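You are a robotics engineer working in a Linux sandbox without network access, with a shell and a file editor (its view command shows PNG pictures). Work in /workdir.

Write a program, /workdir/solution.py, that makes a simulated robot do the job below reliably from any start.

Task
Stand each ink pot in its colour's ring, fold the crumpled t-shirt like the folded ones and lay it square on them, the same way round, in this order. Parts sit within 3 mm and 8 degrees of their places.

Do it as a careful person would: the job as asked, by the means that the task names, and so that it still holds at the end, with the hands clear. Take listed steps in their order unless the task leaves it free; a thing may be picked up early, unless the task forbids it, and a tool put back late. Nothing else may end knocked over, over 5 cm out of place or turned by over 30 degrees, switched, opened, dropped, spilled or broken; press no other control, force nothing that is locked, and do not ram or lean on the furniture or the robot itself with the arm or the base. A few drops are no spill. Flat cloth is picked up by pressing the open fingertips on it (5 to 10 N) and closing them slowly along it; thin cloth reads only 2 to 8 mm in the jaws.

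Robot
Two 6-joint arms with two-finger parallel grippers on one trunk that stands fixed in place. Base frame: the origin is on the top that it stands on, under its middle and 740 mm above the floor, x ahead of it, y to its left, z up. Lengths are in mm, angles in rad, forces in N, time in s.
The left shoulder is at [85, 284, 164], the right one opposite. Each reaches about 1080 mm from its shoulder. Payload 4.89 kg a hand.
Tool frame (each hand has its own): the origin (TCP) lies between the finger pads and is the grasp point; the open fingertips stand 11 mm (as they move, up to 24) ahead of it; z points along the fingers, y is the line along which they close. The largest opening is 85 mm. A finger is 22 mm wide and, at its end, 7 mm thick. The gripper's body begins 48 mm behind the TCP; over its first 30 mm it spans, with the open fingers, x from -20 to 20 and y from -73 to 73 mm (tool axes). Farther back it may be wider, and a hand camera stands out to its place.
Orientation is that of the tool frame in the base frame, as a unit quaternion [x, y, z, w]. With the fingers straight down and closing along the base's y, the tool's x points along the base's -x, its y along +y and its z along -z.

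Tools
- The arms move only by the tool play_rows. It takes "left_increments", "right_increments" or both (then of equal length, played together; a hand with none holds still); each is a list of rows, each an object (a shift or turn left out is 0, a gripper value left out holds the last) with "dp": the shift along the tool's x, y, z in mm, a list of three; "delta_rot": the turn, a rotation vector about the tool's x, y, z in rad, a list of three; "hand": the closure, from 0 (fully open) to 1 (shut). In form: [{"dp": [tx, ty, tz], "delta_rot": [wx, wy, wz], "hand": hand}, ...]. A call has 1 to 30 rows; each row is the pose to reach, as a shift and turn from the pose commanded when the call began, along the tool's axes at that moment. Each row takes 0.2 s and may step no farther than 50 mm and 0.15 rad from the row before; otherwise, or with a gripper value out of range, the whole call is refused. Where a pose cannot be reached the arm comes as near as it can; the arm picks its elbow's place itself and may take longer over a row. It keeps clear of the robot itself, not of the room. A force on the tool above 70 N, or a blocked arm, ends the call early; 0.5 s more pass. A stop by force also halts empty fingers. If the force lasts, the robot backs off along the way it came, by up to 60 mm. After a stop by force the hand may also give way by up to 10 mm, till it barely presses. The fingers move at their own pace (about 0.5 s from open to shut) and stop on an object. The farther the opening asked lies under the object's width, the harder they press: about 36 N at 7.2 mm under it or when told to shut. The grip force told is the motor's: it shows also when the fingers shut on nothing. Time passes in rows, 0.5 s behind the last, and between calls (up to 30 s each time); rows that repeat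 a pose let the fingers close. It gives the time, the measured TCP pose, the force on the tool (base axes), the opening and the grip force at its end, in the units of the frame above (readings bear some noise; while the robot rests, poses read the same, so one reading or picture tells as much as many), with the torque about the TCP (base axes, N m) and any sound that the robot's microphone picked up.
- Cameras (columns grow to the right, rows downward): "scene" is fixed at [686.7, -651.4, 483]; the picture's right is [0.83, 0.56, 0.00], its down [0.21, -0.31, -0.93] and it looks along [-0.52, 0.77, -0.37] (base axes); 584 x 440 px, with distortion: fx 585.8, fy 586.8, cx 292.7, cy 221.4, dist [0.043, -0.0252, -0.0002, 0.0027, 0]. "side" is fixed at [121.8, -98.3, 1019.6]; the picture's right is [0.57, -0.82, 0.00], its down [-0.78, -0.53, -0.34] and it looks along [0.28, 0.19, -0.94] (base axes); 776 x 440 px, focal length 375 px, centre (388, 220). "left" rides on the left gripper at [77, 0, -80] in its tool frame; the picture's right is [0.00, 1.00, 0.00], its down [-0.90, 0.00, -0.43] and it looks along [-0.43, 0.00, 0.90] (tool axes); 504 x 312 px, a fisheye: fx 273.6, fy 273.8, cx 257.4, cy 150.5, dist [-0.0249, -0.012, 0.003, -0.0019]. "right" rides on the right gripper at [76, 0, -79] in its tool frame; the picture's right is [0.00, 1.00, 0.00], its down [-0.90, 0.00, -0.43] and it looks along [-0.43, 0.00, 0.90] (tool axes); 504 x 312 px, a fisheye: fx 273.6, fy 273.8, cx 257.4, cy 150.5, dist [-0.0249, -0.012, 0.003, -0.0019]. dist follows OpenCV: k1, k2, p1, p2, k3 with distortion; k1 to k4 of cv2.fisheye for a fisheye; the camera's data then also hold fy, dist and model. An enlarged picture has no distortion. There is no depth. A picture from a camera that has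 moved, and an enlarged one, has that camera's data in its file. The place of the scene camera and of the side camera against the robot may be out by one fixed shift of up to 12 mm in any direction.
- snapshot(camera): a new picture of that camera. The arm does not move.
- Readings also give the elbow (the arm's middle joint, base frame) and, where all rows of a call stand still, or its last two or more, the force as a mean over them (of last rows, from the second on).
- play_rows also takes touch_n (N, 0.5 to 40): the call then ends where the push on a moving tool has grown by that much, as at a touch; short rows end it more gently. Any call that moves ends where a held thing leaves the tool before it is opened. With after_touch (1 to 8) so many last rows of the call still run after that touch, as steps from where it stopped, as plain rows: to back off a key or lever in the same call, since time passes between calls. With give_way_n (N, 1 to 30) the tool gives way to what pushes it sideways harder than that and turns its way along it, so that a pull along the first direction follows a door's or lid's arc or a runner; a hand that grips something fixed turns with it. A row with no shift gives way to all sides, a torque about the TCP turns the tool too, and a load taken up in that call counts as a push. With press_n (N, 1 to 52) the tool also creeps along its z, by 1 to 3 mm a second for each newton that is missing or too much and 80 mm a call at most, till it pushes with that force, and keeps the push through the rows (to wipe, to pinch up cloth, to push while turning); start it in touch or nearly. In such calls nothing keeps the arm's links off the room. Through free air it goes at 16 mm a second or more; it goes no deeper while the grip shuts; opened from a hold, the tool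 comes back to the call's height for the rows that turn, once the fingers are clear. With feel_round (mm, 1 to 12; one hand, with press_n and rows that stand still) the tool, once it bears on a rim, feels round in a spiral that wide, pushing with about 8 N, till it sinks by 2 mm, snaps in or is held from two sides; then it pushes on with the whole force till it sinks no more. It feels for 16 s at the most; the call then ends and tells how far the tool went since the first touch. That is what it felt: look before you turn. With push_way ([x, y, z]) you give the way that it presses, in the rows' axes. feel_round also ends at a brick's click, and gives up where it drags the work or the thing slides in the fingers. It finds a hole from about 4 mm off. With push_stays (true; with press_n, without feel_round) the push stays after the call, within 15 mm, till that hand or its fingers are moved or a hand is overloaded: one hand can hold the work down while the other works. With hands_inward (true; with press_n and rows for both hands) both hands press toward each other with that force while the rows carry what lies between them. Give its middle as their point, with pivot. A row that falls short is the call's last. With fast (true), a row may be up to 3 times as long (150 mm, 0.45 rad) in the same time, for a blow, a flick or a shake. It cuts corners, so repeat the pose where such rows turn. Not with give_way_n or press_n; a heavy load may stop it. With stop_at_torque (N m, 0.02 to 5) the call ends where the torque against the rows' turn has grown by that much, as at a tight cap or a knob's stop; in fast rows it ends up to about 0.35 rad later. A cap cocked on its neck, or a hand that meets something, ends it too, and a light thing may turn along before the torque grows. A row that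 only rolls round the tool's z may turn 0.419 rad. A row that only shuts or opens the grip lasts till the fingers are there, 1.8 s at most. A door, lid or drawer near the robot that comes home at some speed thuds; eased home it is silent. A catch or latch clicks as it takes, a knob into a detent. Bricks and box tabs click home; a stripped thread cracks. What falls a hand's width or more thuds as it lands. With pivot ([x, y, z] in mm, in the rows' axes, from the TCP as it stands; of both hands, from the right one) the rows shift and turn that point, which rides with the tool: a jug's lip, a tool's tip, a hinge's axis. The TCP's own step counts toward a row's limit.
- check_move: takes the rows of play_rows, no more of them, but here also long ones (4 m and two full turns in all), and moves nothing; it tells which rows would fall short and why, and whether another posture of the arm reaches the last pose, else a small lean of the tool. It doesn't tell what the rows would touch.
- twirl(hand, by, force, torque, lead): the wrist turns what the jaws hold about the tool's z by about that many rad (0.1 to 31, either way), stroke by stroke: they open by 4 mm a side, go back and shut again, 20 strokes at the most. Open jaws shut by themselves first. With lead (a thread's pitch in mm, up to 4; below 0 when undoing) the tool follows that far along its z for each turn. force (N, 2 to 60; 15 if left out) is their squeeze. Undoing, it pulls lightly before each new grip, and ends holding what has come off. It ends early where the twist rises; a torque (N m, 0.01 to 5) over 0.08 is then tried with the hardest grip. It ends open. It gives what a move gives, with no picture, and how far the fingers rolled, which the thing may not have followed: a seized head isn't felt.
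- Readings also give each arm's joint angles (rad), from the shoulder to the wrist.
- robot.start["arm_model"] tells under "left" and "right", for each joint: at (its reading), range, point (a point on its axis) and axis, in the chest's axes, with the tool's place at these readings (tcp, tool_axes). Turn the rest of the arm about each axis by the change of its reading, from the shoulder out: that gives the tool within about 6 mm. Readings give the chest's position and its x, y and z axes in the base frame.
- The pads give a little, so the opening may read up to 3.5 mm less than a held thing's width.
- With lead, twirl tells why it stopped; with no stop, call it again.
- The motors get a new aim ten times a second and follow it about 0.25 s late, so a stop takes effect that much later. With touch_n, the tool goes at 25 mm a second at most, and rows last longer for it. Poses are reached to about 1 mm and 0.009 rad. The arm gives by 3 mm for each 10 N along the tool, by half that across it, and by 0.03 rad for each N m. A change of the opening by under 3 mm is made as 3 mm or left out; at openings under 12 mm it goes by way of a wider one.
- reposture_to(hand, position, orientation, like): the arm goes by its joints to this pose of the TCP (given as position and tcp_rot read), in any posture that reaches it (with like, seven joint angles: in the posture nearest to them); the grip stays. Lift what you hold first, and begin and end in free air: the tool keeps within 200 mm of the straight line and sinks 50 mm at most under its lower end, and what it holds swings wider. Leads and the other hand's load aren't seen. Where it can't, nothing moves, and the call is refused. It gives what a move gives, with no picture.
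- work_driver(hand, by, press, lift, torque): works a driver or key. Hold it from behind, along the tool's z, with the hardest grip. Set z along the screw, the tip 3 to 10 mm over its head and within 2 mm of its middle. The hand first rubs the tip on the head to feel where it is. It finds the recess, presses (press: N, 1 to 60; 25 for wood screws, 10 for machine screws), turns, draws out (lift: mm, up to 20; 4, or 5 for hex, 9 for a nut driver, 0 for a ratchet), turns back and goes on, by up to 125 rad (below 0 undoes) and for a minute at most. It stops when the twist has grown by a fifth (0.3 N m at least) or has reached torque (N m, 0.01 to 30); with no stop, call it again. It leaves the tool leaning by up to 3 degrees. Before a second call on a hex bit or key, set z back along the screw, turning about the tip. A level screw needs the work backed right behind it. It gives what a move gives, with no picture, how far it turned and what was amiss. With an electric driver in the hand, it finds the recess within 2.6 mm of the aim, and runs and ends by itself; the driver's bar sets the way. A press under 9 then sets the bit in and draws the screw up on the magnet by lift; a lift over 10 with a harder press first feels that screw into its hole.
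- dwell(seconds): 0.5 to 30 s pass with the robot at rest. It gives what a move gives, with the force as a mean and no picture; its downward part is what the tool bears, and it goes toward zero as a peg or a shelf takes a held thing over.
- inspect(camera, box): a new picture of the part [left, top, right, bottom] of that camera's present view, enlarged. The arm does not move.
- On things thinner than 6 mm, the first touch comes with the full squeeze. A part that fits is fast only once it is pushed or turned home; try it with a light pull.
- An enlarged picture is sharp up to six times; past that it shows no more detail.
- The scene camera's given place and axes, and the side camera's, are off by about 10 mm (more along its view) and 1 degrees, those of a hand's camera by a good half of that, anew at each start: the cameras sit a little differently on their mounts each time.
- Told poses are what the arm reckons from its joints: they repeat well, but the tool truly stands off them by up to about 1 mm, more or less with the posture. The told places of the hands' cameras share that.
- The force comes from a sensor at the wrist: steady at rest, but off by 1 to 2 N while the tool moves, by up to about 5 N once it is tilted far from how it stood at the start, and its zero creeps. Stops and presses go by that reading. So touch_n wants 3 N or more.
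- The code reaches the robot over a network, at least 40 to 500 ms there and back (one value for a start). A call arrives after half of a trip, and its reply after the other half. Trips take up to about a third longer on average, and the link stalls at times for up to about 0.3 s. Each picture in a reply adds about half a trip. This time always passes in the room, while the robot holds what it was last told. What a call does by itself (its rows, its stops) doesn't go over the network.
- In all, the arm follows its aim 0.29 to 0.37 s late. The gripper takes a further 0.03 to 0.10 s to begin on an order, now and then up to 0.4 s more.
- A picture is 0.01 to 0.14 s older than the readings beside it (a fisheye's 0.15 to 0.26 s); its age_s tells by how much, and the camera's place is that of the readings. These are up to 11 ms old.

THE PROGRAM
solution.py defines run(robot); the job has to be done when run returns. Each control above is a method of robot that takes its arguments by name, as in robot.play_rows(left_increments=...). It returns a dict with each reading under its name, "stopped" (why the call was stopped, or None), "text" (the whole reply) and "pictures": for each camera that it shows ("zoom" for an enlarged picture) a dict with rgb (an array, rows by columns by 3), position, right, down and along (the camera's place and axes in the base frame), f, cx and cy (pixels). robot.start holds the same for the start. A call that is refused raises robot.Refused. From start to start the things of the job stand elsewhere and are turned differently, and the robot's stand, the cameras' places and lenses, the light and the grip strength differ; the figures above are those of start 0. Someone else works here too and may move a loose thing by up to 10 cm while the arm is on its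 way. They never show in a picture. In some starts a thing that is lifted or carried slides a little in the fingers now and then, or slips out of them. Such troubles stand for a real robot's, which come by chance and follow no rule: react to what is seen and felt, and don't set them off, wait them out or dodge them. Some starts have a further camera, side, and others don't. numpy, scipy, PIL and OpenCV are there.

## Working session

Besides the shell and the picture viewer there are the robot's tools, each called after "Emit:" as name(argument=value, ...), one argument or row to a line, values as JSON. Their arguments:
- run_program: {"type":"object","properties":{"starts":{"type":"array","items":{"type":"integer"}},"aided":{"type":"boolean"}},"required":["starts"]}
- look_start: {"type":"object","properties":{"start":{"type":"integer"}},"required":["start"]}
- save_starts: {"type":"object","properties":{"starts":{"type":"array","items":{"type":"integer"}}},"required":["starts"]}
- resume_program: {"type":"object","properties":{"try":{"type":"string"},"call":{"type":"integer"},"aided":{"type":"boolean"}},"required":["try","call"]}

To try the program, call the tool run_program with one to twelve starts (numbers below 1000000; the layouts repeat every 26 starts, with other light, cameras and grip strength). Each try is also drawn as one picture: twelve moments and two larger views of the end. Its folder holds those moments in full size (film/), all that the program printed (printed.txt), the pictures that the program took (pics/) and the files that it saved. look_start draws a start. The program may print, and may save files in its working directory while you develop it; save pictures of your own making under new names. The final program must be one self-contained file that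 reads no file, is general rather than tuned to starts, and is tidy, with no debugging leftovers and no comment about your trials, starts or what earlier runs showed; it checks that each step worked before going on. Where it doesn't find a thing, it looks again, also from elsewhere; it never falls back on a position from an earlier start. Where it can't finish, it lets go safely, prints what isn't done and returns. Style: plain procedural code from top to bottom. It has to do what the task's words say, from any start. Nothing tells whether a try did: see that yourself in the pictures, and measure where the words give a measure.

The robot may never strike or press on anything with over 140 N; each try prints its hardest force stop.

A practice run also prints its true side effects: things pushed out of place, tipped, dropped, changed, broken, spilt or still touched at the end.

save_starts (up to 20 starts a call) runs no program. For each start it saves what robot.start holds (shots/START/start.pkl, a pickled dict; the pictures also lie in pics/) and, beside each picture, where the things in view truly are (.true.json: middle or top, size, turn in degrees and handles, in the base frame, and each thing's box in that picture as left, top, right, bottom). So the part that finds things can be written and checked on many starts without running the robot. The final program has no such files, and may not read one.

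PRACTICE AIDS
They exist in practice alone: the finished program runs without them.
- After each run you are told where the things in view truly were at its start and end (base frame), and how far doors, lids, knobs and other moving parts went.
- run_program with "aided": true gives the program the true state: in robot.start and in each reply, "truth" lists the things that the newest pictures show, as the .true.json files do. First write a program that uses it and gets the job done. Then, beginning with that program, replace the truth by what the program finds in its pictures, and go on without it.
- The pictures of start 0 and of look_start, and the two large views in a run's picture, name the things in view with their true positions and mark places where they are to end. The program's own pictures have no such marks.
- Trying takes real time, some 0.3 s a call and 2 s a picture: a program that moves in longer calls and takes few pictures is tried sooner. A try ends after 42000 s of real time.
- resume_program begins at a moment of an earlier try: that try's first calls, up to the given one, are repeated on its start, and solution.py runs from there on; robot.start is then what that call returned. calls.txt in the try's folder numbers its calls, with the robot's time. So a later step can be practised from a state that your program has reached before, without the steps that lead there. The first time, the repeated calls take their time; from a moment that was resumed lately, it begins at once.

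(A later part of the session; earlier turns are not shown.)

```bash
cd /workdir && cat src/50_pots.py
```

```text
# ---------------------------------------------------------------- the rack and the ink pots

RINGS, PITCH, RING, RACK_TOP = 5, 54., 24., 19.
POT_TOP, CAP, POT_RADIUS, SEAT = 49., 15.3, 16., 5.       # SEAT: how much higher a pot stands in its ring
POT_OPENING, GRIP_HEIGHT, CARRY_HEIGHT, LOOK_HEIGHT = 48., 42., 112., 125.
STANDING, LYING, ON_RACK = range(3)  # how a pot may be found, the likeliest first
PALE, VIVID = 0.3, 0.55              # strengths of colour: wood passes for a pale orange, but not for a vivid one


def ring_places(rack):
    return place(rack, PITCH * (np.arange(RINGS) - (RINGS - 1) / 2), 0)[:, :2]


def find_rings(picture, rack, reach):
    """Ring number -> middle, for the rings that show well near where they are thought to be."""
    fits = [fit_round(picture, ring, [(RING, RACK_TOP)], reach) for ring in ring_places(rack)]
    return {k: middle for k, (middle, share) in enumerate(fits) if share > 0.6}


def rack_through(rings, rack):
    """The rack's frame that best fits these rings; one ring only shifts it."""
    found, expected = np.array(list(rings.values())), ring_places(rack)[list(rings)]
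    turn = 0. if len(rings) < 2 else wrap(heading(np.polyfit(list(rings), found, 1)[0]) - rack[2])
    return frame(found.mean(0) + spin(UP, turn)[:2, :2] @ (rack[:2] - expected.mean(0)), rack[2] + turn)


def calibrate(hand, sights, anchors):
    """Find how the hand's camera sits on its mount from pictures of the rings. sights: (picture, ring number -> middle);
    anchors: where the other hand found the rings. Returns the rings."""
    seen = [(picture, list(rings), project(picture, [at(middle, RACK_TOP) for middle in rings.values()])) for picture, rings in sights]
    known = sorted({k for _, numbers, _ in seen for k in numbers})

    def spots(mount):
        return [dict(zip(numbers, on_plane(mounted(picture, mount), pixels, RACK_TOP)[:, :2])) for picture, numbers, pixels in seen]

    def middles(views):
        return {k: np.mean([view[k] for view in views if k in view], 0) for k in known}

    def misses(mount):
        views = spots(mount)
        mean = middles(views)
        return np.concatenate([view[k] - mean[k] for view in views for k in view] + [0.2 * (mean[k] - anchors[k]) for k in mean if k in anchors]
                              + [0.4 * mount / MOUNT_PLAY])

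    fit = optimize.least_squares(misses, STATE['mount'][hand], loss='soft_l1', f_scale=0.7)
    log('mount', hand, fit.x[:3], fit.x[3:] * 10, 'rms x10', 10 * np.std(fit.fun[:-6]), [len(numbers) for _, numbers, _ in seen])  # DEV
    STATE['mount'][hand] = fit.x
    return middles(spots(fit.x))


def study_rack(hand, rack, anchors):
    """Look at the rings from three sides, which places them and shows how the camera sits. Returns the rings and the pictures."""
    tag('rack' + hand[0])  # DEV
    sights = []
    for turn, ranges in ((0, (400, 500, 600)), (70, (220, 320, 450, 580)), (-70, (220, 320, 450, 580)), (35, (300, 450)), (-35, (300, 450))):
        views = [viewpoint(hand, rack, outward(hand, rack) + turn, away, 12) for away in ranges]
        views = [view for cost, view in views if cost < 90]
        if len(sights) == 3 or not views:
            continue
        travel_alone(hand, views[0], opening=OPENING)
        picture = take(hand)
        rings = find_rings(picture, rack, 18)
        for shifted in [] if anchors else [frame(place(rack, count * PITCH, 0), rack[2]) for count in (1, -1, 2, -2)]:
            # A pot in line with the rack may have passed for its end.
            if len(rings) < RINGS and len(find_rings(picture, shifted, 18)) > max(len(rings), 3):
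                rack, rings, sights = shifted, find_rings(picture, shifted, 18), []
        if len(rings) > 2:
            sights.append((picture, rings))
            rack = rack if anchors else rack_through(rings, rack)
    if len(sights) < (1 if anchors else 2):
        return {}, []
    return calibrate(hand, sights, anchors), [mounted(picture, STATE['mount'][hand]) for picture, _ in sights]


def hues(picture, rgb):
    """The colours in part of a picture, as steps away from grey. Also tells what is darker than the top."""
    all_tints, all_lights = tints(picture['rgb'])
    bare = bare_mask(all_tints, picture['clear'] > 0)
    bare = bare if bare.any() else ~bare
    tint, light = tints(rgb, 0.7)
    return tint - np.median(all_tints[bare], 0) - [0.2, 0.1], light < np.median(all_lights[bare]) - 0.25


def ring_colour(pictures, ring):
    """The ring's hue as a unit vector, or zeros for black. Glare pales a colour, but leaves it bright."""
    offsets = np.arange(-30., 31)
    band = abs(np.hypot(offsets[:, None], offsets) - (RING - 3)) < 1
    views = [(picture, *plan_view(picture, frame(ring, 0), offsets, offsets, RACK_TOP)) for picture in pictures]
    samples = np.vstack([np.c_[hues(picture, rgb)[0][band & seen], rgb[band & seen].max(1)] for picture, rgb, seen in views] + [np.zeros(3)])
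    colour = samples[:, :2].mean(0)
    return unit(colour) * (np.linalg.norm(colour) > 0.5 or np.median(samples[:, 2]) > 180)


def coloured(picture, colour, middle, offsets, z, vivid):
    """Where the picture, laid onto the level z about `middle`, shows this colour, and where it shows anything."""
    rgb, seen = plan_view(picture, frame(middle, 0), offsets, offsets, z)
    hue, dark = hues(picture, rgb)
    strength = np.linalg.norm(hue, axis=2)
    off = wrap(heading(hue.T).T - heading(colour))                     # shade turns a hue one way only: orange toward red
    return seen & ((-16 < off) & (off < 38) & (strength > vivid) if colour.any() else dark & (strength < 0.16)), seen


def on_rack(points):
    return outside(points, STATE['rack'], RACK_HALF) < 8


def search_grid(near, reach, fallen):
    """Offsets from a place, the points that they lead to, and at which of those a pot can be."""
    offsets = np.arange(-reach - 20., reach + 20, 2)
    grid = place(frame(near, 0), offsets[:, None], offsets[None])[..., :2]
    return offsets, grid, (on_rack(grid) == fallen) & (on_table(grid) > -10) & (np.linalg.norm(grid, axis=2) > 60)


def fit_pot(picture, guess, fallen):
    """Where the pot near `guess` stands, and how well its outline agrees: above 0 if well enough. A fallen one may lean."""
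    middle, agreed = fit_round(picture, guess, [(CAP, POT_TOP + 12 * fallen), (POT_RADIUS, 12 * fallen)], 9)
    return middle, agreed - (0.2 if fallen else 0.58)


def find_pot(picture, colour, near, reach, fallen=False):
    """Where a pot of this colour stands within `reach` of a place, or None: on the table, or `fallen` onto the rack."""
    offsets, grid, possible = search_grid(near, reach, fallen)
    best = 0, None
    for vivid in (VIVID, PALE) if colour.any() and not fallen else (VIVID,):
        like = coloured(picture, colour, near, offsets, POT_TOP + 12 * fallen, vivid)[0]
        labels, _ = ndimage.label(possible & (cv2.filter2D(like.astype(np.float32), -1, disc(6) / disc(6).sum()) > 0.8))
        for k in 1 + np.argsort(-np.bincount(labels.ravel())[1:])[:5]:
            # The cap is the end of the patch that lies farthest from the camera, or lies just beyond it where glare has bleached it.
            patch = grid[labels == k]
            away = np.linalg.norm(patch - picture['position'][:2], axis=1)
            end = patch[away > away.max() - 10].mean(0)
            for beyond in (0, 24):
                middle, agreed = fit_pot(picture, end + beyond * unit(end - picture['position'][:2]), fallen)
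                if agreed - beyond / 480 > best[0] and on_rack(middle) == fallen:
                    best = agreed, middle
                if best[0] > 0.32:
                    return best[1]
        if best[0] > 0.17:
            break
    return best[1]


def find_lying(pictures, colour, heap):
    """The middles of the patches of this colour that are like a pot on its side, the likeliest first.
    A patch counts for more the more pictures show it, and for little beside the heap, whose shadows pass for black."""
    offsets, grid, possible = search_grid(STATE['rack'], 480, False)
    patches = []
    for picture in pictures:
        like, seen = coloured(picture, colour, STATE['rack'], offsets, POT_RADIUS, VIVID)
        labels, _ = ndimage.label(closed(opened(like & possible, 2), 7))           # the label parts the colour in two
        for k in 1 + np.argsort(-np.bincount(labels.ravel())[1:])[:8]:
            middle, sides, _ = cv2.minAreaRect(grid[labels == k].astype(np.float32))
            likeness = 1 - abs(np.log(np.add(sorted(sides), 2) / [2 * POT_RADIUS, POT_TOP])).sum()
            if likeness > 0.15:
                patches.append((likeness * (0.1 if any(distance(middle, point) < 30 for point in heap) else 1), np.array(middle)))
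    spots = []
    for likeness, middle in sorted(patches, key=lambda patch: -patch[0] - sum(like for like, there in patches if distance(there, patch[1]) < 30)):
        if all(distance(middle, spot) > 30 for spot in spots):
            spots.append(middle)
    log('lying', spots, [(100 * like, there) for like, there in patches])  # DEV
    return spots[:3]


def fit_lying(picture, guess):
    """The frame of the pot that lies near `guess`, with u toward its cap, or None. The cap is the narrower end."""
    steps = colour_steps(picture, guess, POT_RADIUS, 65.)
    marks = np.array([(u, side * POT_RADIUS, side * 90) for side in (1, -1) for u in np.arange(-21, 22, 2)]
                     + [(side * POT_TOP / 2, v, 90 - side * 90) for side in (1, -1) for v in np.arange(-12, 13, 3)])
    places = place(frame(guess, 0), *np.meshgrid(*[np.arange(-24, 25)] * 2))[..., :2].reshape(-1, 2)
    best = -1, None
    for angle in range(0, 180, 4):
        outline = place(frame((0, 0), angle), marks[:, 0], marks[:, 1])[:, :2]
        scores = np.minimum(steps(places[:, None] + outline, direction(angle + marks[:, 2]), 2.), 3.).mean(1)
        if scores.max() > best[0]:
            best = scores.max(), frame(places[scores.argmax()], angle)
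    F = best[1]
    edge, clear = nearest_edges(steps, place(F, marks[:, 0], marks[:, 1])[:, :2], direction(F[2] + marks[:, 2]))
    widths = edge[:22] + edge[22:44]
    log('  lies', F, 'score x10', 10 * best[0], 'agree', 100 * np.mean((abs(edge) < 2) & (clear > 0.3)), 'widths x10', np.round(10 * widths))  # DEV
    if np.mean((abs(edge) < 2) & (clear > 0.3)) < 0.65:
        return None
    return frame(F, F[2] + 180 * (np.median(widths[:6]) < np.median(widths[-6:])))


def stands_in_ring(picture, colour, ring):
    """Whether a cap of this colour shows over the ring, in a picture taken from the side. The paler it is, the surer its outline must be."""
    offsets = np.arange(-24., 25)
    shows = []
    for vivid in (VIVID, PALE):
        like, seen = coloured(picture, colour, ring, offsets, POT_TOP + SEAT, vivid)
        cap = seen & (np.hypot(offsets[:, None], offsets) < CAP - 3)
        shows.append(cap.sum() > 100 and like[cap].mean() > 0.55)
        log('  in ring?', 100 * like[cap].sum() / max(cap.sum(), 1))  # DEV
    return shows[0] or fit_round(picture, ring, [(CAP, POT_TOP + SEAT)], 3)[1] > (0.62 if shows[1] else 0.75)


def over_ring(ring, R):
    """The pose from which the camera sees the ring past the pot in the hand."""
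    return at(ring - 85 * max(R[2, 0], 0) * unit(R[:2, 0]), LOOK_HEIGHT + 10), R


def finger_cost(spot, yaw, pitch, opening, neighbours):
    """How cramped the open fingers are between the neighbours."""
    fingers = [frame(spot[:2] + side * (opening / 2 + 7) * direction(yaw + 90), yaw) for side in (1, -1)]
    gap = min((outside(neighbours[:, :2], F, [11 + abs(pitch) / 3, 7]) - neighbours[:, 2]).min() for F in fingers)
    return max(18 - gap, 0) ** 2 / 3


def plan_pot(pot, ring, neighbours, hands):
    """The cost, the hand, and its rotations at the pot and at the ring, that leave most room to the fingers and the arm.
    There is no rotation at the ring for a pot that is first stood on a free spot: one that is hard to get at, or may lean."""
    options = []
    yaws = np.arange(0, 360, 10)
    at_ring = STATE['rack'][2] + np.array([0, 20, -20, 40, -40, 180, 160, 200, 140, 220])
    for hand in hands:
        for pitch in (0, 18, -18, -32, -45, -56):
            costs = []
            for spot, turns in ((pot, yaws), (ring, at_ring)):
                R = np.array([down(yaw, pitch) for yaw in turns])
                stops = [[at(spot, z)] * len(R) for z in (GRIP_HEIGHT, LOOK_HEIGHT)] + [[over_ring(ring, r)[0] for r in R]] * (spot is ring)
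                room = np.min([room_alone(hand, np.array(p), R) for p in stops], axis=0)
                costs.append(crowding(room) + abs(wrap(turns - outward(hand, spot))) ** 2 / 1500 + abs(pitch) + 12 * (hand != hands[0]))
            costs[0] += [finger_cost(pot, yaw, pitch, POT_OPENING, neighbours) for yaw in yaws]
            total = costs[0][:, None] + costs[1] + abs(wrap(yaws[:, None] - at_ring)) / 20 + abs(wrap(2 * (at_ring - at_ring[0]))) / 10
            i, j = np.unravel_index(total.argmin(), total.shape)
            options.append((costs[0].min() + 200, hand, down(yaws[costs[0].argmin()], pitch), None))
            if not on_rack(pot):
                options.append((total.min(), hand, down(yaws[i], pitch), down(at_ring[j], pitch)))
    log('pot plan', [(o[0], o[1][0], np.degrees(np.arcsin(o[2][2, 0])), o[3] is not None) for o in sorted(options, key=lambda o: o[0])[:3]])  # DEV
    return min(options, key=lambda option: option[0])


def plan_lying(F, neighbours, hands):
    """The cost, the hand, its pose at a lying pot, the pot's width there, and the pitch at which to put the pot down.
    A quarter turn in pitch stands it up; where there is no room for that, it is first laid on a free spot."""
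    grips = [(0, -45, 90), (0, -58, 90), (180, 45, -90), (180, 32, -90)] + [(turn, pitch, 0) for turn in (0, 90, 180, 270) for pitch in (0, -32, -50)]
    options = []
    for hand in hands:
        for turn, pitch, righting in grips:
            p, R = tip_pose(place(F, -10. * bool(righting), 0, 3.), down(F[2] + turn, pitch))
            size = POT_TOP if turn % 180 else 2 * POT_RADIUS
            room = room_alone(hand, [p, at(p, LOOK_HEIGHT)], [R, R]).min()
            cost = crowding(room) + finger_cost(p, F[2] + turn, pitch, size + 16, neighbours) + (0 if righting else 90 + abs(pitch))
            options.append((cost, hand, (p, R), size, pitch + righting))
    return min(options, key=lambda option: option[0])


def neighbours_of(k, pots, heap):
    """What the fingers must keep off near pot k, as x, y and radius."""
    others = [at(pot, POT_RADIUS) for n, pot in pots.items() if n != k and pot is not None]
    if on_rack(pots[k]):
        rack = [at(ring, POT_RADIUS) for ring in ring_places(STATE['rack']) if distance(ring, pots[k]) > RING]
    else:
        rack = place(STATE['rack'], *np.meshgrid(np.arange(-130, 131, 20), (-22, 22)), 4.).reshape(-1, 3)
    return np.vstack([rack, np.c_[heap, np.full(len(heap), 4.)]] + others)


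def search_pots(hands, colours, wanted, tried, heap):
    """Look about the rack for these pots, from place after place. Returns the likeliest sighting of each: ring number -> (posture, place).
    A sighting counts for less each time that it has been tried in vain."""
    tag('search')  # DEV
    sightings, pictures = {k: [] for k in wanted}, []

    def note(k, posture, spot, rank=0):
        if spot is not None:
            failures = sum((n, how) == (k, posture) and distance(there, spot) < 30 for n, how, there in tried)
            sightings[k].append((posture + 1.2 * rank + 3 * failures, posture, spot))

    for u, v in ((0, 0), (0, 170), (0, -170), (-170, 100), (170, 100), (-170, -100), (170, -100)):
        if not wanted:
            break
        target = place(STATE['rack'], u, v)
        cost, view, hand = min(((*viewpoint(hand, target, outward(hand, target), 400, 12), hand) for hand in hands), key=lambda o: o[0])
        if cost < 90:
            travel_alone(hand, view, opening=OPENING)
            pictures.append(take(hand))
            for k in wanted:
                note(k, STANDING, find_pot(pictures[-1], colours[k], target, 350))
            wanted = [k for k in wanted if all(doubt for doubt, _, _ in sightings[k])]
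    for k in wanted:
        for rank, spot in enumerate(find_lying(pictures, colours[k], heap)):
            note(k, LYING, spot, rank)
        for picture in pictures[:3]:
            note(k, ON_RACK, find_pot(picture, colours[k], STATE['rack'], 170, True))
    return {k: min(found, key=lambda sighting: sighting[0])[1:] for k, found in sightings.items() if found}


def pick_pot(k, hands, colours, pots, heap):
    """Close in on pot k, looking again on the way, and grip it. Returns the hand and its rotation for the ring, or None."""
    tag('pot')  # DEV
    cost, hand, R, R_ring = plan_pot(pots[k], ring_places(STATE['rack'])[k], neighbours_of(k, pots, heap), hands)
    if cost > 500:
        raise GiveUp('an ink pot is out of reach')
    fallen = bool(on_rack(pots[k]))
    grip = GRIP_HEIGHT + 10 * fallen
    opening = POT_OPENING + 14 * fallen
    travel_alone(hand, (at(pots[k], LOOK_HEIGHT + 20 * fallen), R), CARRY_HEIGHT, opening)
    for height in (grip + 40 + 10 * fallen, grip):
        picture, expected = take(hand), pots[k]
        picture['clear'] = finger_mask(picture, width(hand))           # this close, the pot is in front of the rest of the robot
        middle, agreed = fit_pot(picture, expected, fallen) if height == grip else (None, 0)
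        pots[k] = middle if agreed > 0.15 else find_pot(picture, colours[k], expected, 130, fallen)
        log('pot', k, pots[k], 'truth', dev_pot(pots[k]))  # DEV
        if pots[k] is None or distance(pots[k], expected) > 15:
            move({hand: [(at(pose(hand)[0], LOOK_HEIGHT), R)]})
            return None
        over, there = (at(pots[k], pose(hand)[0][2]), R), (at(pots[k], height), R)
        why = move({hand: [over, there, there]}, 30) if height > grip else move({hand: [over, there]}, 14, touch_n=6)
        if why:
            break
    if not why:
        jaws([hand], 0)
    if why or abs(width(hand) - 2 * POT_RADIUS) > 3.5 + 5 * fallen:
        leave_pot(hand)
        pots[k] = None
        return None
    return hand, R_ring


def holds_pot(hand):
    return width(hand) > POT_RADIUS


def carry(hand, goal):
    travel({hand: goal, other_hand(hand): rest_pose(other_hand(hand))}, CARRY_HEIGHT, slowness=2)


def leave_pot(hand):
    """Open the fingers, if they are shut, and lift them clear."""
    p, R = pose(hand)
    shut = STATE['reading'][hand + '_finger_force'] > 5
    move({hand: [(p, R), (at(p, max(p[2], LOOK_HEIGHT)), R)]}, openings={hand: max(POT_OPENING, width(hand) + 16 * shut)})


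def load(hand):
    """The force (N) and the torque (N mm) on the tool."""
    return np.array([STATE['reading'][hand + '_force'], 1000 * np.array(STATE['reading'][hand + '_torque'])])


def lower_into(hand, aim, R):
    """Lower the held pot till it bears. Where that is on the rim, step away from the side that bears it. Returns whether it went in."""
    seated, free, lift = GRIP_HEIGHT + SEAT, load(hand), 0
    for _ in range(8):
        move({hand: [(at(aim, pose(hand)[0][2] + lift), R), (at(aim, seated - 8), R)]}, 14, touch_n=6)
        p = pose(hand)[0]
        if not holds_pot(hand) or not 8 < p[2] - seated < 26:
            return holds_pot(hand) and p[2] - seated <= 8
        play({hand: [(p - 4 * UP, R)] * 3})
        force, torque = load(hand) - free
        log('   bears', force, torque, 'at', (np.cross(UP, torque) - GRIP_HEIGHT * force)[:2] / max(force[2], 1))  # DEV
        lift = 7 * (force[2] > 3)                                      # a pot that no longer bears has slid past the rim
        aim = aim - 1.3 * unit((np.cross(UP, torque) - GRIP_HEIGHT * force)[:2]) if lift else pose(hand)[0][:2]
    return False


def seat_pot(hand, k, colour, R):
    """Carry the held pot to ring k and lower it in. Returns whether it went in; the fingers stay shut."""
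    tag('ring')  # DEV
    for _ in range(3):
        ring = ring_places(STATE['rack'])[k]
        carry(hand, over_ring(ring, R))
        if not holds_pot(hand):
            return False
        picture = take(hand)
        ring, agreed = fit_round(picture, ring, [(RING, RACK_TOP)], 6)
        log('ring', k, ring, 'expected', ring_places(STATE['rack'])[k], 'colour off x10', 10 * np.linalg.norm(ring_colour([picture], ring) - colour))  # DEV
        if agreed > 0.5 and np.linalg.norm(ring_colour([picture], ring) - colour) < 0.7:
            STATE['rack'] = rack_through({k: ring}, STATE['rack'])
            ring = ring + dev_offset(k)  # DEV
            return holds_pot(hand) and lower_into(hand, ring, R)
        refind_rack(hand)
    return False


def refind_rack(hand):
    """The rack is not where it was: find it from higher up."""
    tag('rack')  # DEV
    old = STATE['rack']
    carry(hand, viewpoint(hand, old, outward(hand, old), 420, 15)[1])
    picture = take(hand)
    bare, seen, _ = overview([picture])
    rack, _ = find_rack(ndimage.binary_fill_holes(closed(seen & ~bare & (on_table(MAP) > 12), 3)), bare)
    for guess in [old] if rack is None else [frame(rack, old[2] + wrap(2 * (rack[2] - old[2])) / 2), old]:
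        rings = find_rings(picture, guess, 16)
        if rings:
            STATE['rack'] = rack_through(rings, guess)
            return


def put_pot_down(hand, neighbours, pitch):
    """Put the held pot on a free spot beside the rack, with the fingers at this pitch. Returns the spot."""
    p, R = pose(hand)
    spots = place(STATE['rack'], *np.meshgrid(np.arange(-200, 201, 25), (-180, -150, -120, -90, 90, 120, 150, 180)), 30.).reshape(-1, 3)
    gaps = (np.linalg.norm(spots[:, None, :2] - neighbours[:, :2], axis=2) - neighbours[:, 2]).min(1)
    options = []
    for turn in range(-90, 91, 30):
        turned = np.tile(down(heading(R[:, 1]) - 90 + turn, pitch), (len(spots), 1, 1))
        room = np.min([room_alone(hand, spots, turned), room_alone(hand, spots + 82 * UP, turned), gaps - 35, on_table(spots) - 60], axis=0)
        cost = crowding(room) + np.linalg.norm(spots - p, axis=1) / 10 + abs(turn) / 10
        options.append((cost.min(), spots[cost.argmin()], turned[0]))
    _, spot, R = min(options, key=lambda option: option[0])
    carry(hand, (at(spot, CARRY_HEIGHT), R))
    if holds_pot(hand):
        move({hand: [(at(spot, 16), R)]}, 14, touch_n=5)
    return spot[:2]


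def right_pot(near, hands, neighbours):
    """Look straight down at a pot that lies on its side, take it, and put it down on a free spot, upright if the grip allows."""
    tag('lying')  # DEV
    cost, view, hand = min(((*viewpoint(hand, near, outward(hand, near) + turn, 240), hand) for hand in hands for turn in (0, 60, -60)), key=lambda o: o[0])
    if cost > 90:
        return
    travel_alone(hand, view, opening=OPENING)
    F = fit_lying(take(hand, box_about(hand, project(take(hand), at(near, POT_RADIUS)), 75)), near)
    if F is None:
        return
    cost, hand, (p, R), size, pitch = plan_lying(F, neighbours, hands)
    log('lying plan', F, cost, hand, heading(R[:, 1]) - 90 - F[2], np.degrees(np.arcsin(R[2, 0])), size, pitch)  # DEV
    if cost > 400:
        raise GiveUp('an ink pot has fallen over out of reach')
    travel_alone(hand, (at(p, CARRY_HEIGHT), R), CARRY_HEIGHT, size + 16)
    if move({hand: [(p, R)]}, 14, touch_n=6) is None:
        jaws([hand], 0)
        if abs(width(hand) - size) < 3.5:
            put_pot_down(hand, neighbours, pitch)
    leave_pot(hand)


def check_pots(hands, colours):
    """The numbers of the rings in which the right pot is seen to stand."""
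    tag('check')  # DEV
    standing = set()
    for u, side in ((0, 1), (0, -1), (110, 1), (-110, 1), (110, -1), (-110, -1)):
        target = place(STATE['rack'], u, side * 200)
        cost, view, hand = min(((*viewpoint(hand, target, STATE['rack'][2] + turn, 360, 9), hand) for hand in hands for turn in (0, 180)), key=lambda o: o[0])
        if cost < 90 and len(standing) < RINGS:
            travel_alone(hand, view, opening=OPENING)
            picture = take(hand)
            standing |= {k for k, ring in enumerate(ring_places(STATE['rack'])) if stands_in_ring(picture, colours[k], ring)}
    return standing


def move_pots(hands, colours, pots, heap):
    """Bring these pots (ring number -> place, or None) to their rings. Returns the numbers of those that were felt to go in."""
    tried, postures, seated = [], dict.fromkeys(pots, STANDING), set()
    for _ in range(3 * len(pots) + 5):
        for k, sighting in search_pots(hands, colours, [k for k in pots if pots[k] is None], tried, heap).items():
            postures[k], pots[k] = sighting
        pots = {k: pot for k, pot in pots.items() if pot is not None}
        if not pots:
            break
        # Fallen pots come first, then those with most room about them.
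        k = max(pots, key=lambda k: 400 * (postures[k] != STANDING) - 200 * (sum(n == k for n, _, _ in tried) // 2)
                + min([distance(pots[k], pots[n]) for n in pots if n != k] + [200]))
        tried.append((k, postures[k], pots[k]))
        log('TRY', k, postures[k], pots[k])  # DEV
        standing = [pots.get(n, ring) for n, ring in enumerate(ring_places(STATE['rack'])) if n != k]
        STATE['blocks'] = [(STATE['rack'], RACK_HALF, RACK_TOP)] + [(frame(pot, 0), 12., POT_TOP + SEAT) for pot in standing]
        if postures[k] == LYING:
            right_pot(pots[k], hands, neighbours_of(k, pots, heap))
            pots[k] = None
            continue
        grip = pick_pot(k, hands, colours, pots, heap)
        if grip is None:
            continue
        hand, R = grip
        if R is not None and seat_pot(hand, k, colours[k], R):
            seated.add(k)
            del pots[k]
        else:
            spot = put_pot_down(hand, neighbours_of(k, pots, heap), np.degrees(np.arcsin(pose(hand)[1][2, 0]))) if holds_pot(hand) else None
            postures[k], pots[k] = STANDING, spot if holds_pot(hand) else None
        leave_pot(hand)
    return seated


def stand_pots(pictures, rack, heap):
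    """Stand each pot in the ring of its colour."""
    hands, anchors, close = [], {}, []
    for hand in sorted(HANDS, key=lambda hand: distance(rack, FOOT[hand])):
        rings, views = study_rack(hand, rack, anchors)
        if rings and not anchors:
            anchors, rack = rings, rack_through(rings, rack)
        hands, close = hands + [hand] * (len(views) > 1), close + views
    if not anchors:
        raise GiveUp('the rings of the rack were not found')
    STATE.update(rack=rack, calibrated=hands)
    colours = [ring_colour(close, ring) for ring in ring_places(rack)]
    pots = dict.fromkeys(range(RINGS))
    for picture in close + [mounted(picture, STATE['mount'][picture['hand']]) for picture in pictures]:
        pots.update({k: find_pot(picture, colours[k], rack, 400) for k in pots if pots[k] is None})
    log('colours x10', [10 * c for c in colours], 'pots', pots)  # DEV
    if dev_skip('pots'): return  # DEV
    dev_topple(hands, colours, pots, heap)  # DEV
    seated = set()
    for _ in range(2):
        seated |= move_pots(hands, colours, pots, heap)
        pots = dict.fromkeys(set(range(RINGS)) - check_pots(hands, colours))
        if not pots:
            return
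    if set(pots) - seated:
        raise GiveUp(f'{len(set(pots) - seated)} of the ink pots could not be stood in their rings')
    print(f'{len(pots)} of the ink pots were felt to go into their rings, but cannot be made out there.')
```

```bash
cd /workdir && cat src/60_cloth.py src/70_tracks.py
```

```text
# ---------------------------------------------------------------- seeing cloth

PIXEL = 1.5                          # mm, in the views from above that outlines are taken from
LENGTH, BODY, CUFF = 430., 157., 110.    # the shirt's length and half width, and how far below the collar the cuffs begin


def cloth_patch(pictures, middle, z, keep_off=()):
    """The patch of cloth about `middle`, put together from these pictures: its points, its outline (anticlockwise),
    how vivid it is at each point, and the share of the outline that was in plain view. None if there is no cloth."""
    offsets = np.arange(-340, 340, PIXEL)
    grid = place(frame(middle, 0), offsets[:, None], offsets[None])[..., :2]
    free = np.all([on_table(grid) > -5] + [outside(grid, F, half) > 6 for F, half in keep_off], axis=0)
    cloth, known, vivid = np.zeros(free.shape, bool), np.zeros(free.shape, bool), np.zeros(free.shape)
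    for picture in pictures:
        rgb, seen = plan_view(picture, frame(middle, 0), offsets, offsets, z)
        new = ndimage.binary_erosion(seen, iterations=3) & ~known
        cloth[new] = cloth_mask(rgb, seen & free, PIXEL)[new]
        vivid[new] = np.linalg.norm(tints(rgb)[0] - [0.04, -0.07], axis=2)[new]
        known |= new
    labels, count = ndimage.label(ndimage.binary_fill_holes(cloth))
    if not count:
        return None
    mask = labels == 1 + np.argmax(ndimage.sum(np.exp(-(offsets[:, None] ** 2 + offsets ** 2) / 150 ** 2), labels, range(1, count + 1)))
    j, i = max(cv2.findContours(mask.astype(np.uint8), cv2.RETR_EXTERNAL, cv2.CHAIN_APPROX_NONE)[0], key=len)[:, 0].T
    outline = grid[i, j]
    turning = cv2.contourArea(outline.astype(np.float32), True)
    return {'points': grid[mask], 'outline': outline[::1 if turning > 0 else -1], 'vivid': vivid[mask],
            'plain': ndimage.binary_erosion(known, iterations=3)[i, j].mean(), 'area': mask.sum() * PIXEL ** 2}


def find_sleeves(outline):
    """The sleeves are the lobes at both ends of the longest stretch of outline without a notch, which is the shoulder line.
    Returns a pinch (x, y, closing) on the left and on the right one, as seen from the shoulders; or None."""
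    hull = np.sort(cv2.convexHull(outline.astype(np.float32), returnPoints=False)[:, 0])
    notches = []
    for a, b in zip(hull, np.r_[hull[1:], hull[0] + len(outline)]):
        stretch = outline[np.arange(a, b + 1) % len(outline)]
        depths = local(frame(stretch[0], heading(stretch[-1] - stretch[0])), stretch)[:, 1]
        if depths.max() > 20:
            notches.append((a, b))
    if len(notches) < 2:
        return None
    before, after = max(zip(notches, notches[1:] + notches[:1]), key=lambda pair: (pair[1][0] - pair[0][1]) % len(outline))
    shoulders = np.roll(outline, -before[1], 0)[:(after[0] - before[1]) % len(outline) + 1]
    pinches = []
    for line, inward in ((shoulders, 90), (shoulders[::-1], -90)):
        # The pinch goes across the sleeve's upper edge, a little short of the corner of the cuff.
        near = line[:np.argmax(np.linalg.norm(line - line[0], axis=1) > 90) + 1]
        corner = np.argmax(near @ direction(heading(near[-1] - near[len(near) // 2]) - 1.45 * inward))
        upper = line[corner:][np.linalg.norm(line[corner:] - line[corner], axis=1) < 42]
        across = heading(upper[-1] - upper[0]) + inward
        pinches.append(np.r_[upper.mean(0) + 15 * direction(across), across])
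    return pinches


def find_pile(patch):
    """The pile's frame, with u toward the collar, and its half sides."""
    middle, sides, angle = cv2.minAreaRect(patch['outline'].astype(np.float32))
    F, half = frame(middle, angle + 90 * (sides[1] > sides[0])), np.array([max(sides), min(sides)]) / 2
    q = local(F, patch['points'])
    # The neck is scooped out of the collar end, and the print lies toward the other.
    scoops = [(side * q[abs(abs(q[:, 1]) - 55) < 15, 0]).max() - (side * q[abs(q[:, 1]) < 15, 0]).max() for side in (1, -1)]
    printed = (patch['vivid'] > 0.35) & (abs(q) < half - 20).all(1)
    votes = (scoops[0] - scoops[1]) / 8 - (q[printed, 0].mean() / 25 if printed.sum() > 100 else 0)
    log('pile', F, 2 * half, 'scoops', scoops, 'votes x10', 10 * votes)  # DEV
    return frame(F, F[2] + 180 * (votes < 0)), half


def print_area(patch):
    """How much of the print on the shirt's front shows, in square mm."""
    return (patch['vivid'] > 0.35).sum() * PIXEL ** 2


def look_at_cloth(middle, axis, radius, z=4., keep_off=None, hands=HANDS):
    """Look down on the cloth within `radius` of a place, from further sides while part of its outline is hidden. Returns its patch."""
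    height, lead = max(2.15 * radius, 380), 8
    views = [(*viewpoint(hand, middle, axis + turn, height, lead), hand) for hand in hands for turn in (0, 90, 180, 270)]
    views = [(cost + 12 * (hand != 'left') + abs(wrap(heading(-view[1][:, 0]) - outward(hand, middle))) / 15, view, hand) for cost, view, hand in views]
    pictures, patch = [], None
    for cost, view, hand in sorted(views, key=lambda option: option[0])[:3]:
        if cost > 130 or patch is not None and patch['plain'] > 0.97:
            break
        travel_alone(hand, view, opening=OPENING)
        lens = STATE['robot'].start['pictures'][hand]
        box = box_about(hand, (lens['cx'], lens['cy'] - lens['f'] * np.radians(lead)), 1.1 * lens['f'] * np.arctan(radius / height))
        pictures.append(take(hand, None if pictures else box))
        patch = cloth_patch(pictures, middle, z, [block[:2] for block in STATE['blocks']] if keep_off is None else keep_off)
        log('look', hand, cost, patch and (patch['area'] / 100, 100 * patch['plain'])); true_shirt(); dev_outline(pictures[0], patch, z)  # DEV
    if patch is None:
        raise GiveUp('the cloth is not to be seen')
    return dict(patch, picture=pictures[0])


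def match_camera(hand, heap):
    """Find how a camera that saw too little of the rack sits on its mount: it has to see the heap's outline where the other one does."""
    tag('match')  # DEV
    anchor, patch = [look_at_cloth(heap, outward(h, heap), 210, 8., hands=[h]) for h in (other_hand(hand), hand)]
    nearest = spatial.cKDTree(anchor['outline']).query
    pixels = project(patch['picture'], np.c_[patch['outline'], np.full(len(patch['outline']), 8.)][::5])

    def misses(mount):
        return np.r_[0.15 * nearest(on_plane(mounted(patch['picture'], mount), pixels, 8.)[:, :2])[0], 0.4 * mount / MOUNT_PLAY]

    fit = optimize.least_squares(misses, np.zeros(6), loss='soft_l1', f_scale=0.4, diff_step=0.05, x_scale=MOUNT_PLAY)
    log('match', fit.x[:3], 10 * fit.x[3:], 'median miss x10', 10 * np.median(fit.fun[:-6]) / 0.15)  # DEV
    if (abs(fit.x) < 3 * MOUNT_PLAY).all():
        STATE['mount'][hand] = fit.x


def extent(q, axis, at_, band=3.):
    """The least and greatest coordinate along `axis` of the points whose other coordinate is near `at_`."""
    off = abs(q[:, 1 - axis] - at_)
    near = q[off <= max(band, off.min()), axis]
    return np.array([near.min(), near.max()])


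def edge_at(q, axis, end, stations):
    """Where the low (0) or high (1) edge along `axis` lies, over these stations of the other coordinate."""
    return float(np.median([extent(q, axis, station)[end] for station in stations]))


def hem_corners(patch, F):
    """The left and the right corner of the hem, which lies toward low u."""
    q = local(F, patch['outline'])
    corners = [q[np.argmax(side * q[:, 1] - 1.2 * q[:, 0])] for side in (1, -1)]
    q = local(F, patch['points'])
    # A corner may be rounded or tucked in: go by the edges that meet in it.
    return [place(F, edge_at(q, 0, 0, v - side * np.arange(8, 26, 4)), edge_at(q, 1, (side + 1) // 2, u + np.arange(8, 26, 4)))[:2]
            for side, (u, v) in zip((1, -1), corners)]


def collar_tips(q):
    """The two points, left and right of the neck, at which the shirt reaches farthest along u."""
    halves = [q[side * q[:, 1] >= min(10, (side * q[:, 1]).max())] for side in (1, -1)]
    return np.array([half[half[:, 0] > half[:, 0].max() - 5].mean(0) + [2, 0] for half in halves])


def shirt_frame(patch, F):
    """The frame of a shirt that lies at full length, roughly as F: u toward the collar, the origin between its tips.
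    Also returns the u of the hem."""
    for _ in range(2):
        q = local(F, patch['points'])
        hem, tips = edge_at(q, 0, 0, np.arange(-60, 61, 20)), collar_tips(q)
        collar = tips.mean(0)
        stations = hem + np.arange(40, 221, 20)
        edges = np.array([extent(q, 1, u) for u in stations])
        # Where only the left side is folded in, go by the right. Where that is half folded in, the edges tell little.
        widths = (edges[:, 1] - edges[:, 0]) / BODY
        middles = np.where((1.35 < widths) & (widths < 1.85), edges[:, 0] + BODY + 3, edges.mean(1))
        trust = 0.1 + np.r_[abs(widths - 1.35) > 0.1, 2 * (80 < tips[0, 1] - tips[1, 1] < 150)]
        slope, offset = np.polyfit(np.r_[stations, collar[0]], np.r_[middles, collar[1]], 1, w=trust)
        F = frame(place(F, collar[0], offset + slope * collar[0]), F[2] + np.degrees(np.arctan(slope)))
    log('frame', F, 'hem', hem - collar[0], 'tips', tips, 'edges', [extent(q, 1, u) for u in collar[0] - np.array([40, 100, 200, 300, 390])])  # DEV
    return F, hem - collar[0]


def side_holds(patch, F, side, line):
    """Where to take what lies beyond `line` on one side of the shirt, as u and the edge's distance from the middle: toward the hem and
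    toward the cuff, or in one place if it is too short for both hands."""
    q = local(F, patch['points']) * [1, side]
    flap = q[q[:, 1] > min(line + 16, q[:, 1].max() - 10)]
    stations = [flap[:, 0].min() + 20, min(flap[:, 0].max() - 15, -CUFF)]
    holds = [(u, extent(q, 1, u, 7)[1]) for u in stations]
    if stations[1] - stations[0] > 170 and min(edge for _, edge in holds) > line + 12:
        return holds
    return [(flap[flap[:, 1] > flap[:, 1].max() - 8, 0].mean(), flap[:, 1].max() - 2)]


def slack_at(patch, F, side, edge):
    """How far folding the sleeve in has drawn the hem's corner at this edge toward the collar; 0 if the edge is the sleeve's own."""
    q = local(F, patch['points']) * [1, side]
    slack = edge_at(q, 0, 0, edge - np.arange(10, 30, 5)) - edge_at(q, 0, 0, np.arange(-60, 61, 20))
    return np.clip(slack - 9, 0, 28) * (slack < 70)


def hem_holds(patch, F):
    """Where (u, v) the left and the right hand take the hem of the folded strip, and how wide the jaws open for it.
    Where a flap juts out past the hem, they open wider so as to take the layers under it too."""
    q = local(F, patch['points'])
    vs = extent(q, 1, q[:, 0].min() + 35, 8)[::-1] - [16, -16]
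    corners = np.array([edge_at(q, 0, 0, v + np.arange(-9, 10, 3)) for v in vs])
    juts = np.clip(edge_at(q, 0, 0, np.arange(-20, 21, 5)) - corners, 0, 16).max()
    log('juts', juts, vs, corners)  # DEV
    return list(zip(corners + juts / 2 + 1, vs)), 44 + juts


def has_moved(hand, patch, spot):
    """Whether the cloth about this spot now lies otherwise than its patch says, as the hand's camera sees it from close by."""
    offsets = np.arange(-90, 90, PIXEL)
    rgb, seen = plan_view(take(hand), frame(spot, 0), offsets, offsets, 5.)
    cells = np.round((patch['points'] - spot[:2] + 90) / PIXEL).astype(int)
    was = np.zeros(seen.shape, bool)
    was[tuple(cells[((cells >= 0) & (cells < len(offsets))).all(1)].T)] = True
    grid = place(frame(spot, 0), offsets[:, None], offsets[None])
    seen &= np.all([on_table(grid) > 0] + [outside(grid, F, half) > top for F, half, top in STATE['blocks']], axis=0)
    near = ndimage.binary_erosion(seen, iterations=4) & (np.hypot(offsets[:, None], offsets) < 60)
    differs = opened(near & (cloth_mask(rgb, seen, PIXEL) != closed(was, 1)), 9 / PIXEL)
    log('   moved?', differs.sum() * PIXEL ** 2, 'of', near.sum() * PIXEL ** 2)  # DEV
    return differs.sum() > 0.2 * near.sum()


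# ---------------------------------------------------------------- the fingertips' tracks, and where there is room for them

HEM, SLEEVE = 137., 203.             # half the spans at which the shirt is held by its hem and by its sleeves
TAPER = 13.                          # each side is folded this much farther in at the hem than at the chest
HOLD = 72.                           # a folded shirt is held this far to each side of its middle, just inside its folds
AWKWARD = 220.                       # a plan that costs more than this would fold the cloth untidily
PAY_OUT = 50.                        # the last leg of a fold, along which the open jaws lay the edge flat
# Waypoints (u, z). The shirt is swung so that its hem lands first; it is laid more slowly once it hangs from the hem.
SWING = [(110, 376), (0, 366), (-115, 346), (-115, 276), (-65, 191), (-5, 116), (55, 56), (100, 21), (120, 12)]
SWUNG_HEM = -140.
LAY = [(70, 455), (255, 440), (265, 425), (185, 385), (-5, 195), (-195, 14)]


def abreast(F, waypoints, half, closing):
    """Waypoints (u, z) for two hands side by side, their fingers closing at this angle to u."""
    return [[np.r_[place(F, u, side * half, z), F[2] + closing] for side in (1, -1)] for u, z in waypoints]


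def weave(pairs, spacing=90.):
    """Two tracks through pairs of waypoints, with further ones where the pair goes far or turns much."""
    pairs = np.array(pairs, float)
    middles, halves = pairs[:, :, :3].mean(1), (pairs[:, 0, :3] - pairs[:, 1, :3]) / 2
    turns = np.unwrap(np.degrees(np.arctan2(halves[:, 1], halves[:, 0])), period=360)
    twists = np.unwrap(pairs[:, :, 3] - turns[:, None], period=180, axis=0)
    states = np.c_[middles, np.hypot(halves[:, 0], halves[:, 1]), halves[:, 2], turns, twists]
    filled = [states[0]]
    for a, b in zip(states, states[1:]):
        count = int(np.ceil(max(np.linalg.norm(b[:3] - a[:3]) / spacing, abs(b[5] - a[5]) / 20, 0.1)))
        filled += [a + (b - a) * (n + 1) / count for n in range(count)]
    return [[np.r_[s[:3] + side * at(s[3] * direction(s[5]), s[4]), s[5] + s[6 + k]] for s in filled] for k, side in enumerate((1, -1))]


def frame_between(left, right):
    return frame((np.asarray(left)[:2] + right[:2]) / 2, heading(np.asarray(left)[:2] - right[:2]) - 90)


def sleeve_tracks(pinches, F):
    """Lift by the sleeves, spread them, and swing the shirt down onto F."""
    start = frame_between(*pinches)
    pairs = [[np.r_[x, y, z, closing] for x, y, closing in pinches] for z in (0.5, 45)] + abreast(start, [(20, 150)], 160, 90)
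    if outside(np.linspace(start, F, 10), STATE['rack'], RACK_HALF).min() < 40:           # the hem has to pass over the pots
        pairs += abreast(start, [(0, 455)], SLEEVE - 25, 90) + abreast(F, [(SWING[0][0], 455)], SLEEVE, 90)
    else:
        pairs += abreast(start, [(0, 360)], SLEEVE - 25, 90)
    return weave(pairs + abreast(F, SWING, SLEEVE, 90))


def passing_tracks(pinch, side, goal):
    """One hand draws the left (1) or the right (-1) sleeve out over the table to this place."""
    end = np.r_[goal, pinch[2] + wrap(heading(goal - pinch[:2]) - 90 * side - pinch[2])]
    way = [(0, 0.5), (0, 22), (0.2, 25), (0.4, 25), (0.6, 25), (0.8, 25), (1, 20), (1, 8)]
    return [[np.insert(pinch + share * (end - pinch), 2, z) for share, z in way]]


def passing_place(pinch):
    """Where the far hand can take a sleeve that lies out of its reach: on the way to that arm, and short of the rack."""
    foot = FOOT[far_hand(pinch)][:2]
    spots = np.linspace(pinch[:2], foot + 890 * unit(pinch[:2] - foot), 40)
    return spots[np.minimum.accumulate(outside(spots, STATE['rack'], RACK_HALF)) > min(100, outside(pinch, STATE['rack'], RACK_HALF) - 1)][-1]


def hem_tracks(corners, F):
    """Lift by the corners of the hem till the shirt hangs free, and lay it flat on F."""
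    start = frame_between(*corners)
    half = distance(*corners) / 2 - 15
    return weave(abreast(start, [(14, 0.5)], half, 0) + abreast(start, [(20, 60)], (half + HEM) / 2, 0)
                 + abreast(start, [(20, 200), (40, 330), (80, 450)], HEM, 0) + abreast(F, LAY, HEM, 0))


def side_tracks(F, side, holds, line, slack=0.):
    """Fold one side over at `line` from the middle, and farther in toward the hem, which is to end up hidden under the chest.
    holds: (u, distance of the edge from the middle) for each hand that takes part. The edge is drawn taut by `slack` toward the hem."""
    tracks = []
    for u, edge in holds:
        reach = max(edge - line - 28 + np.interp(u, [-LENGTH + 20, -CUFF], [TAPER, 0]), 26)      # the closing fingers draw the shirt toward them
        arch = [(1, 0.5), (0.6, 0.5 * reach + 8), (0, 0.8 * reach + 10), (-0.6, 0.5 * reach + 14), (-0.95, 14), (-0.95 - 25 / reach, 18)]
        tracks.append([np.r_[place(F, u - slack * min(1 - share, 1.2) / 1.2, side * (edge - 14 - (1 - share) * reach), z), F[2] + 90]
                       for share, z in arch])
    return tracks


def shifting_tracks(F, goal):
    """Press on the folded strip near both ends, each on the side that leads, and slide it from one frame to the other."""
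    frames = np.linspace(F, frame(goal, F[2] + wrap(goal[2] - F[2])), 4)
    spots = [(u, np.clip(local(F, place(goal, [u, -LENGTH / 2], 0))[:, 1].sum(), -45, 45), z) for u, z in ((70 - LENGTH, 0), (-60, 1.5))]
    return [[np.r_[place(G, *spot), G[2]] for G in frames] for spot in spots]


def half_tracks(F, holds, length):
    """Fold the hem up onto the shoulders, so that this length is left. holds: (u, v) of the hem's edge at the left and the right hand."""
    crease, tracks = -length - 10, []                           # the closing fingers draw the shirt toward them
    for hem, v in holds:
        reach = crease - hem - 16
        arch = [(1, -1.5), (0.7, 0.45 * reach + 10), (0, 0.85 * reach + 10), (-0.7, 0.45 * reach + 25), (-0.95, 28), (-0.95 - PAY_OUT / reach, 28)]
        tracks.append([np.r_[place(F, crease - share * reach, v, z), F[2]] for share, z in arch])
    return weave(list(zip(*tracks)))


def packet_tracks(F, pile, half, top):
    """Lift the folded shirt by its fold, at the origin of F, and lay it on the pile so that its underside comes on top.
    It goes by way of the pile's middle, which keeps it off the arm's shoulder."""
    hang = 2 * half[0] - 20
    lift = [(17, 3), (20, 60), (40, 170), (70, top + hang + 45)]
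    lay = [(0, top + hang + 45), (half[0] + 18, top + hang + 45), (half[0] + 16, top + hang + 2), (half[0] - 20, top + hang - 25),
           (37 - half[0], top + 26), (37 - half[0] - PAY_OUT, top + 32)]
    return weave(abreast(F, lift, HOLD, 0) + abreast(frame(pile, pile[2] + 180), [(-u, z) for u, z in lay], HOLD, 0))


def free_frames(lies, sweeps, blocks):
    """Frames all over the top at which the points `lies` (u, half width) are on it, and nothing stands in the rectangles `sweeps`
    (u from, u to, half width). Each comes with a cost for the margin that it lacks."""
    obstacles = [at(centre, radius) for centre, radius in ((FOOT['left'], 80), (FOOT['right'], 80), ((0, 0), 60), ((-80, 0), 45))]
    for F, half, _ in blocks:
        obstacles += list(place(F, *np.meshgrid(*[np.linspace(-h, h, 6) for h in half]), 10.).reshape(-1, 3))
    obstacles = np.array(obstacles)
    grid = place(BASE, *np.meshgrid(np.arange(100, 800, 15), np.arange(-400, 601, 15))).reshape(-1, 3)[:, :2]
    frames = []
    for angle in range(-180, 180, 10):
        corners = np.array([place(frame((0, 0), angle), u, side * half)[:2] for u, half in lies for side in (1, -1)])
        margins = [on_table(grid[:, None] + corners).min(1)]
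        for low, high, half in sweeps:
            swept = frame((low + high) / 2 * direction(angle), angle)
            margins.append((outside(obstacles[:, :2] - grid[:, None], swept, [(high - low) / 2, half]) - obstacles[:, 2]).min(1))
        frames += [(crowding(margin).sum(), frame(xy, angle)) for xy, margin in zip(grid, np.transpose(margins)) if margin.min() > 0]
    return frames


def strain(tracks):
    """A rough measure of how ill two tracks suit the arms."""
    tracks = np.array(tracks)[:, ::2, :2]
    costs = []
    for hands in (HANDS, HANDS[::-1]):
        spans = np.linalg.norm(tracks - [[FOOT[hand][:2]] for hand in hands], axis=2)
        apart = (tracks[0] - tracks[1]) @ unit(FOOT[hands[0]][:2] - FOOT[hands[1]][:2])
        costs.append(np.mean(np.maximum(spans - 700, 0) ** 2 + 3 * np.maximum(370 - spans, 0) ** 2) + np.mean(np.maximum(60 - apart, 0) ** 2))
    return min(costs) + 3 * np.mean(np.maximum(260 - np.linalg.norm(tracks, axis=2), 0) ** 2)


def best_frame(frames, steps, tries):
    """The frame at which the arms can best follow all the tracks that steps(frame) gives: first among frames that lie well apart,
    then among the neighbours of the few best."""
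    rated = []

    def apart(F, other):
        return distance(F, other) + 2.5 * abs(wrap(F[2] - other[2]))

    def rate(options, count, spacing, slack):
        count += len(rated)
        for total, F in options:
            if len(rated) < count and all(apart(F, other) > spacing for _, other in rated):
                limit = min([cost for cost, _ in rated] + [1e9]) + slack
                for tracks in steps(F):
                    total += 2 * len(tracks[0]) + plan_grips(tracks, 12, limit - total)[0] if total < limit else 0
                rated.append((total if total < min(limit, 1e8) else np.inf, F))
                log('   frame', F, rated[-1][0])  # DEV
        rated.sort(key=lambda option: option[0])

    rate(sorted(frames, key=lambda option: 20 * option[0] + sum(strain(tracks) for tracks in steps(option[1]))), tries, 50, 250)
    if not rated or rated[0][0] == np.inf:
        raise GiveUp('there is no place where both arms can work the t-shirt and bring it to the pile')
    seeds = []
    for cost, F in rated:
        seeds += [F] * bool(cost < np.inf and all(apart(F, other) > 130 for other in seeds))
    for seed in seeds[:3]:
        rate(sorted(frames, key=lambda option: apart(option[1], seed)), tries // 4, 20, 0)
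    rate(sorted(frames, key=lambda option: apart(option[1], rated[0][1])), tries // 3, 10, 0)
    log('BEST', rated[0], 'of', len(frames))  # DEV
    return rated[0][1]


def strip_place(F, holds, pile, half, top):
    """Where to slide the strip that lies at F so that it can be folded in half and lifted with ease; None if it is best left there."""
    def finishing(G):
        return [half_tracks(G, holds, 2 * half[0]), packet_tracks(frame(place(G, -2 * half[0], 0), G[2]), pile, half, top)]

    def costs(G):
        return np.array([plan_grips(tracks, 12)[0] for tracks in finishing(G)])

    here = costs(F)
    log('strip here', here)  # DEV
    if here[0] < AWKWARD:
        return None
    frames = free_frames([(-LENGTH, half[1]), (-40, half[1]), (0, 60)], [(-LENGTH, 15, half[1])], STATE['blocks'])
    frames = [(cost / 4 + distance(F, G) / 15, G) for cost, G in frames if distance(F, G) < 260 and abs(wrap(G[2] - F[2])) < 45]
    goal = best_frame(frames, lambda G: finishing(G) + [shifting_tracks(F, G)], 36) if frames else F
    log('strip there', goal, costs(goal))  # DEV
    return goal if costs(goal).sum() < here.sum() - 60 else None


def choose_places(pinches, pile, half, top):
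    """Where to swing the shirt down, and where to lay it flat for folding. pile: where that will lie when the shirt is laid on it."""
    def hem_of(F, u):
        return [place(F, u, side * (HEM + 15))[:2] for side in (1, -1)]

    def folding(F):
        holds = [(20 - LENGTH / 2, BODY - 5), (LENGTH / 2 - CUFF, BODY + 35)]
        return ([side_tracks(F, side, holds, half[1]) for side in (1, -1)]
                + [half_tracks(frame(place(F, LENGTH / 2, 0), F[2]), [(-LENGTH - 8, HOLD - 6), (-LENGTH - 8, 6 - HOLD)], 2 * half[0]),
                   packet_tracks(F, pile, half, top), hem_tracks(hem_of(F, SWUNG_HEM), F)])

    end, blocks = LENGTH / 2, STATE['blocks'] + [(pile, half, top)]
    frames = free_frames([(-end, BODY + 10), (end - 90, SLEEVE - 12), (end, 70)], [(-end - 15, end + 55, BODY + 20), (30, end + 30, SLEEVE + 15)], blocks)
    flat = best_frame(frames, folding, 48)
    frames = free_frames([(SWUNG_HEM - 20, BODY + 10), (130, SLEEVE - 10)], [(SWUNG_HEM - 50, 160, BODY + 25), (30, 160, SLEEVE + 20)], blocks)
    frames = [(cost, F) for cost, F in frames if abs(wrap(F[2] - flat[2])) < 100]
    return best_frame(frames, lambda F: [sleeve_tracks(pinches, F), hem_tracks(hem_of(F, SWUNG_HEM), flat)], 24), flat
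```

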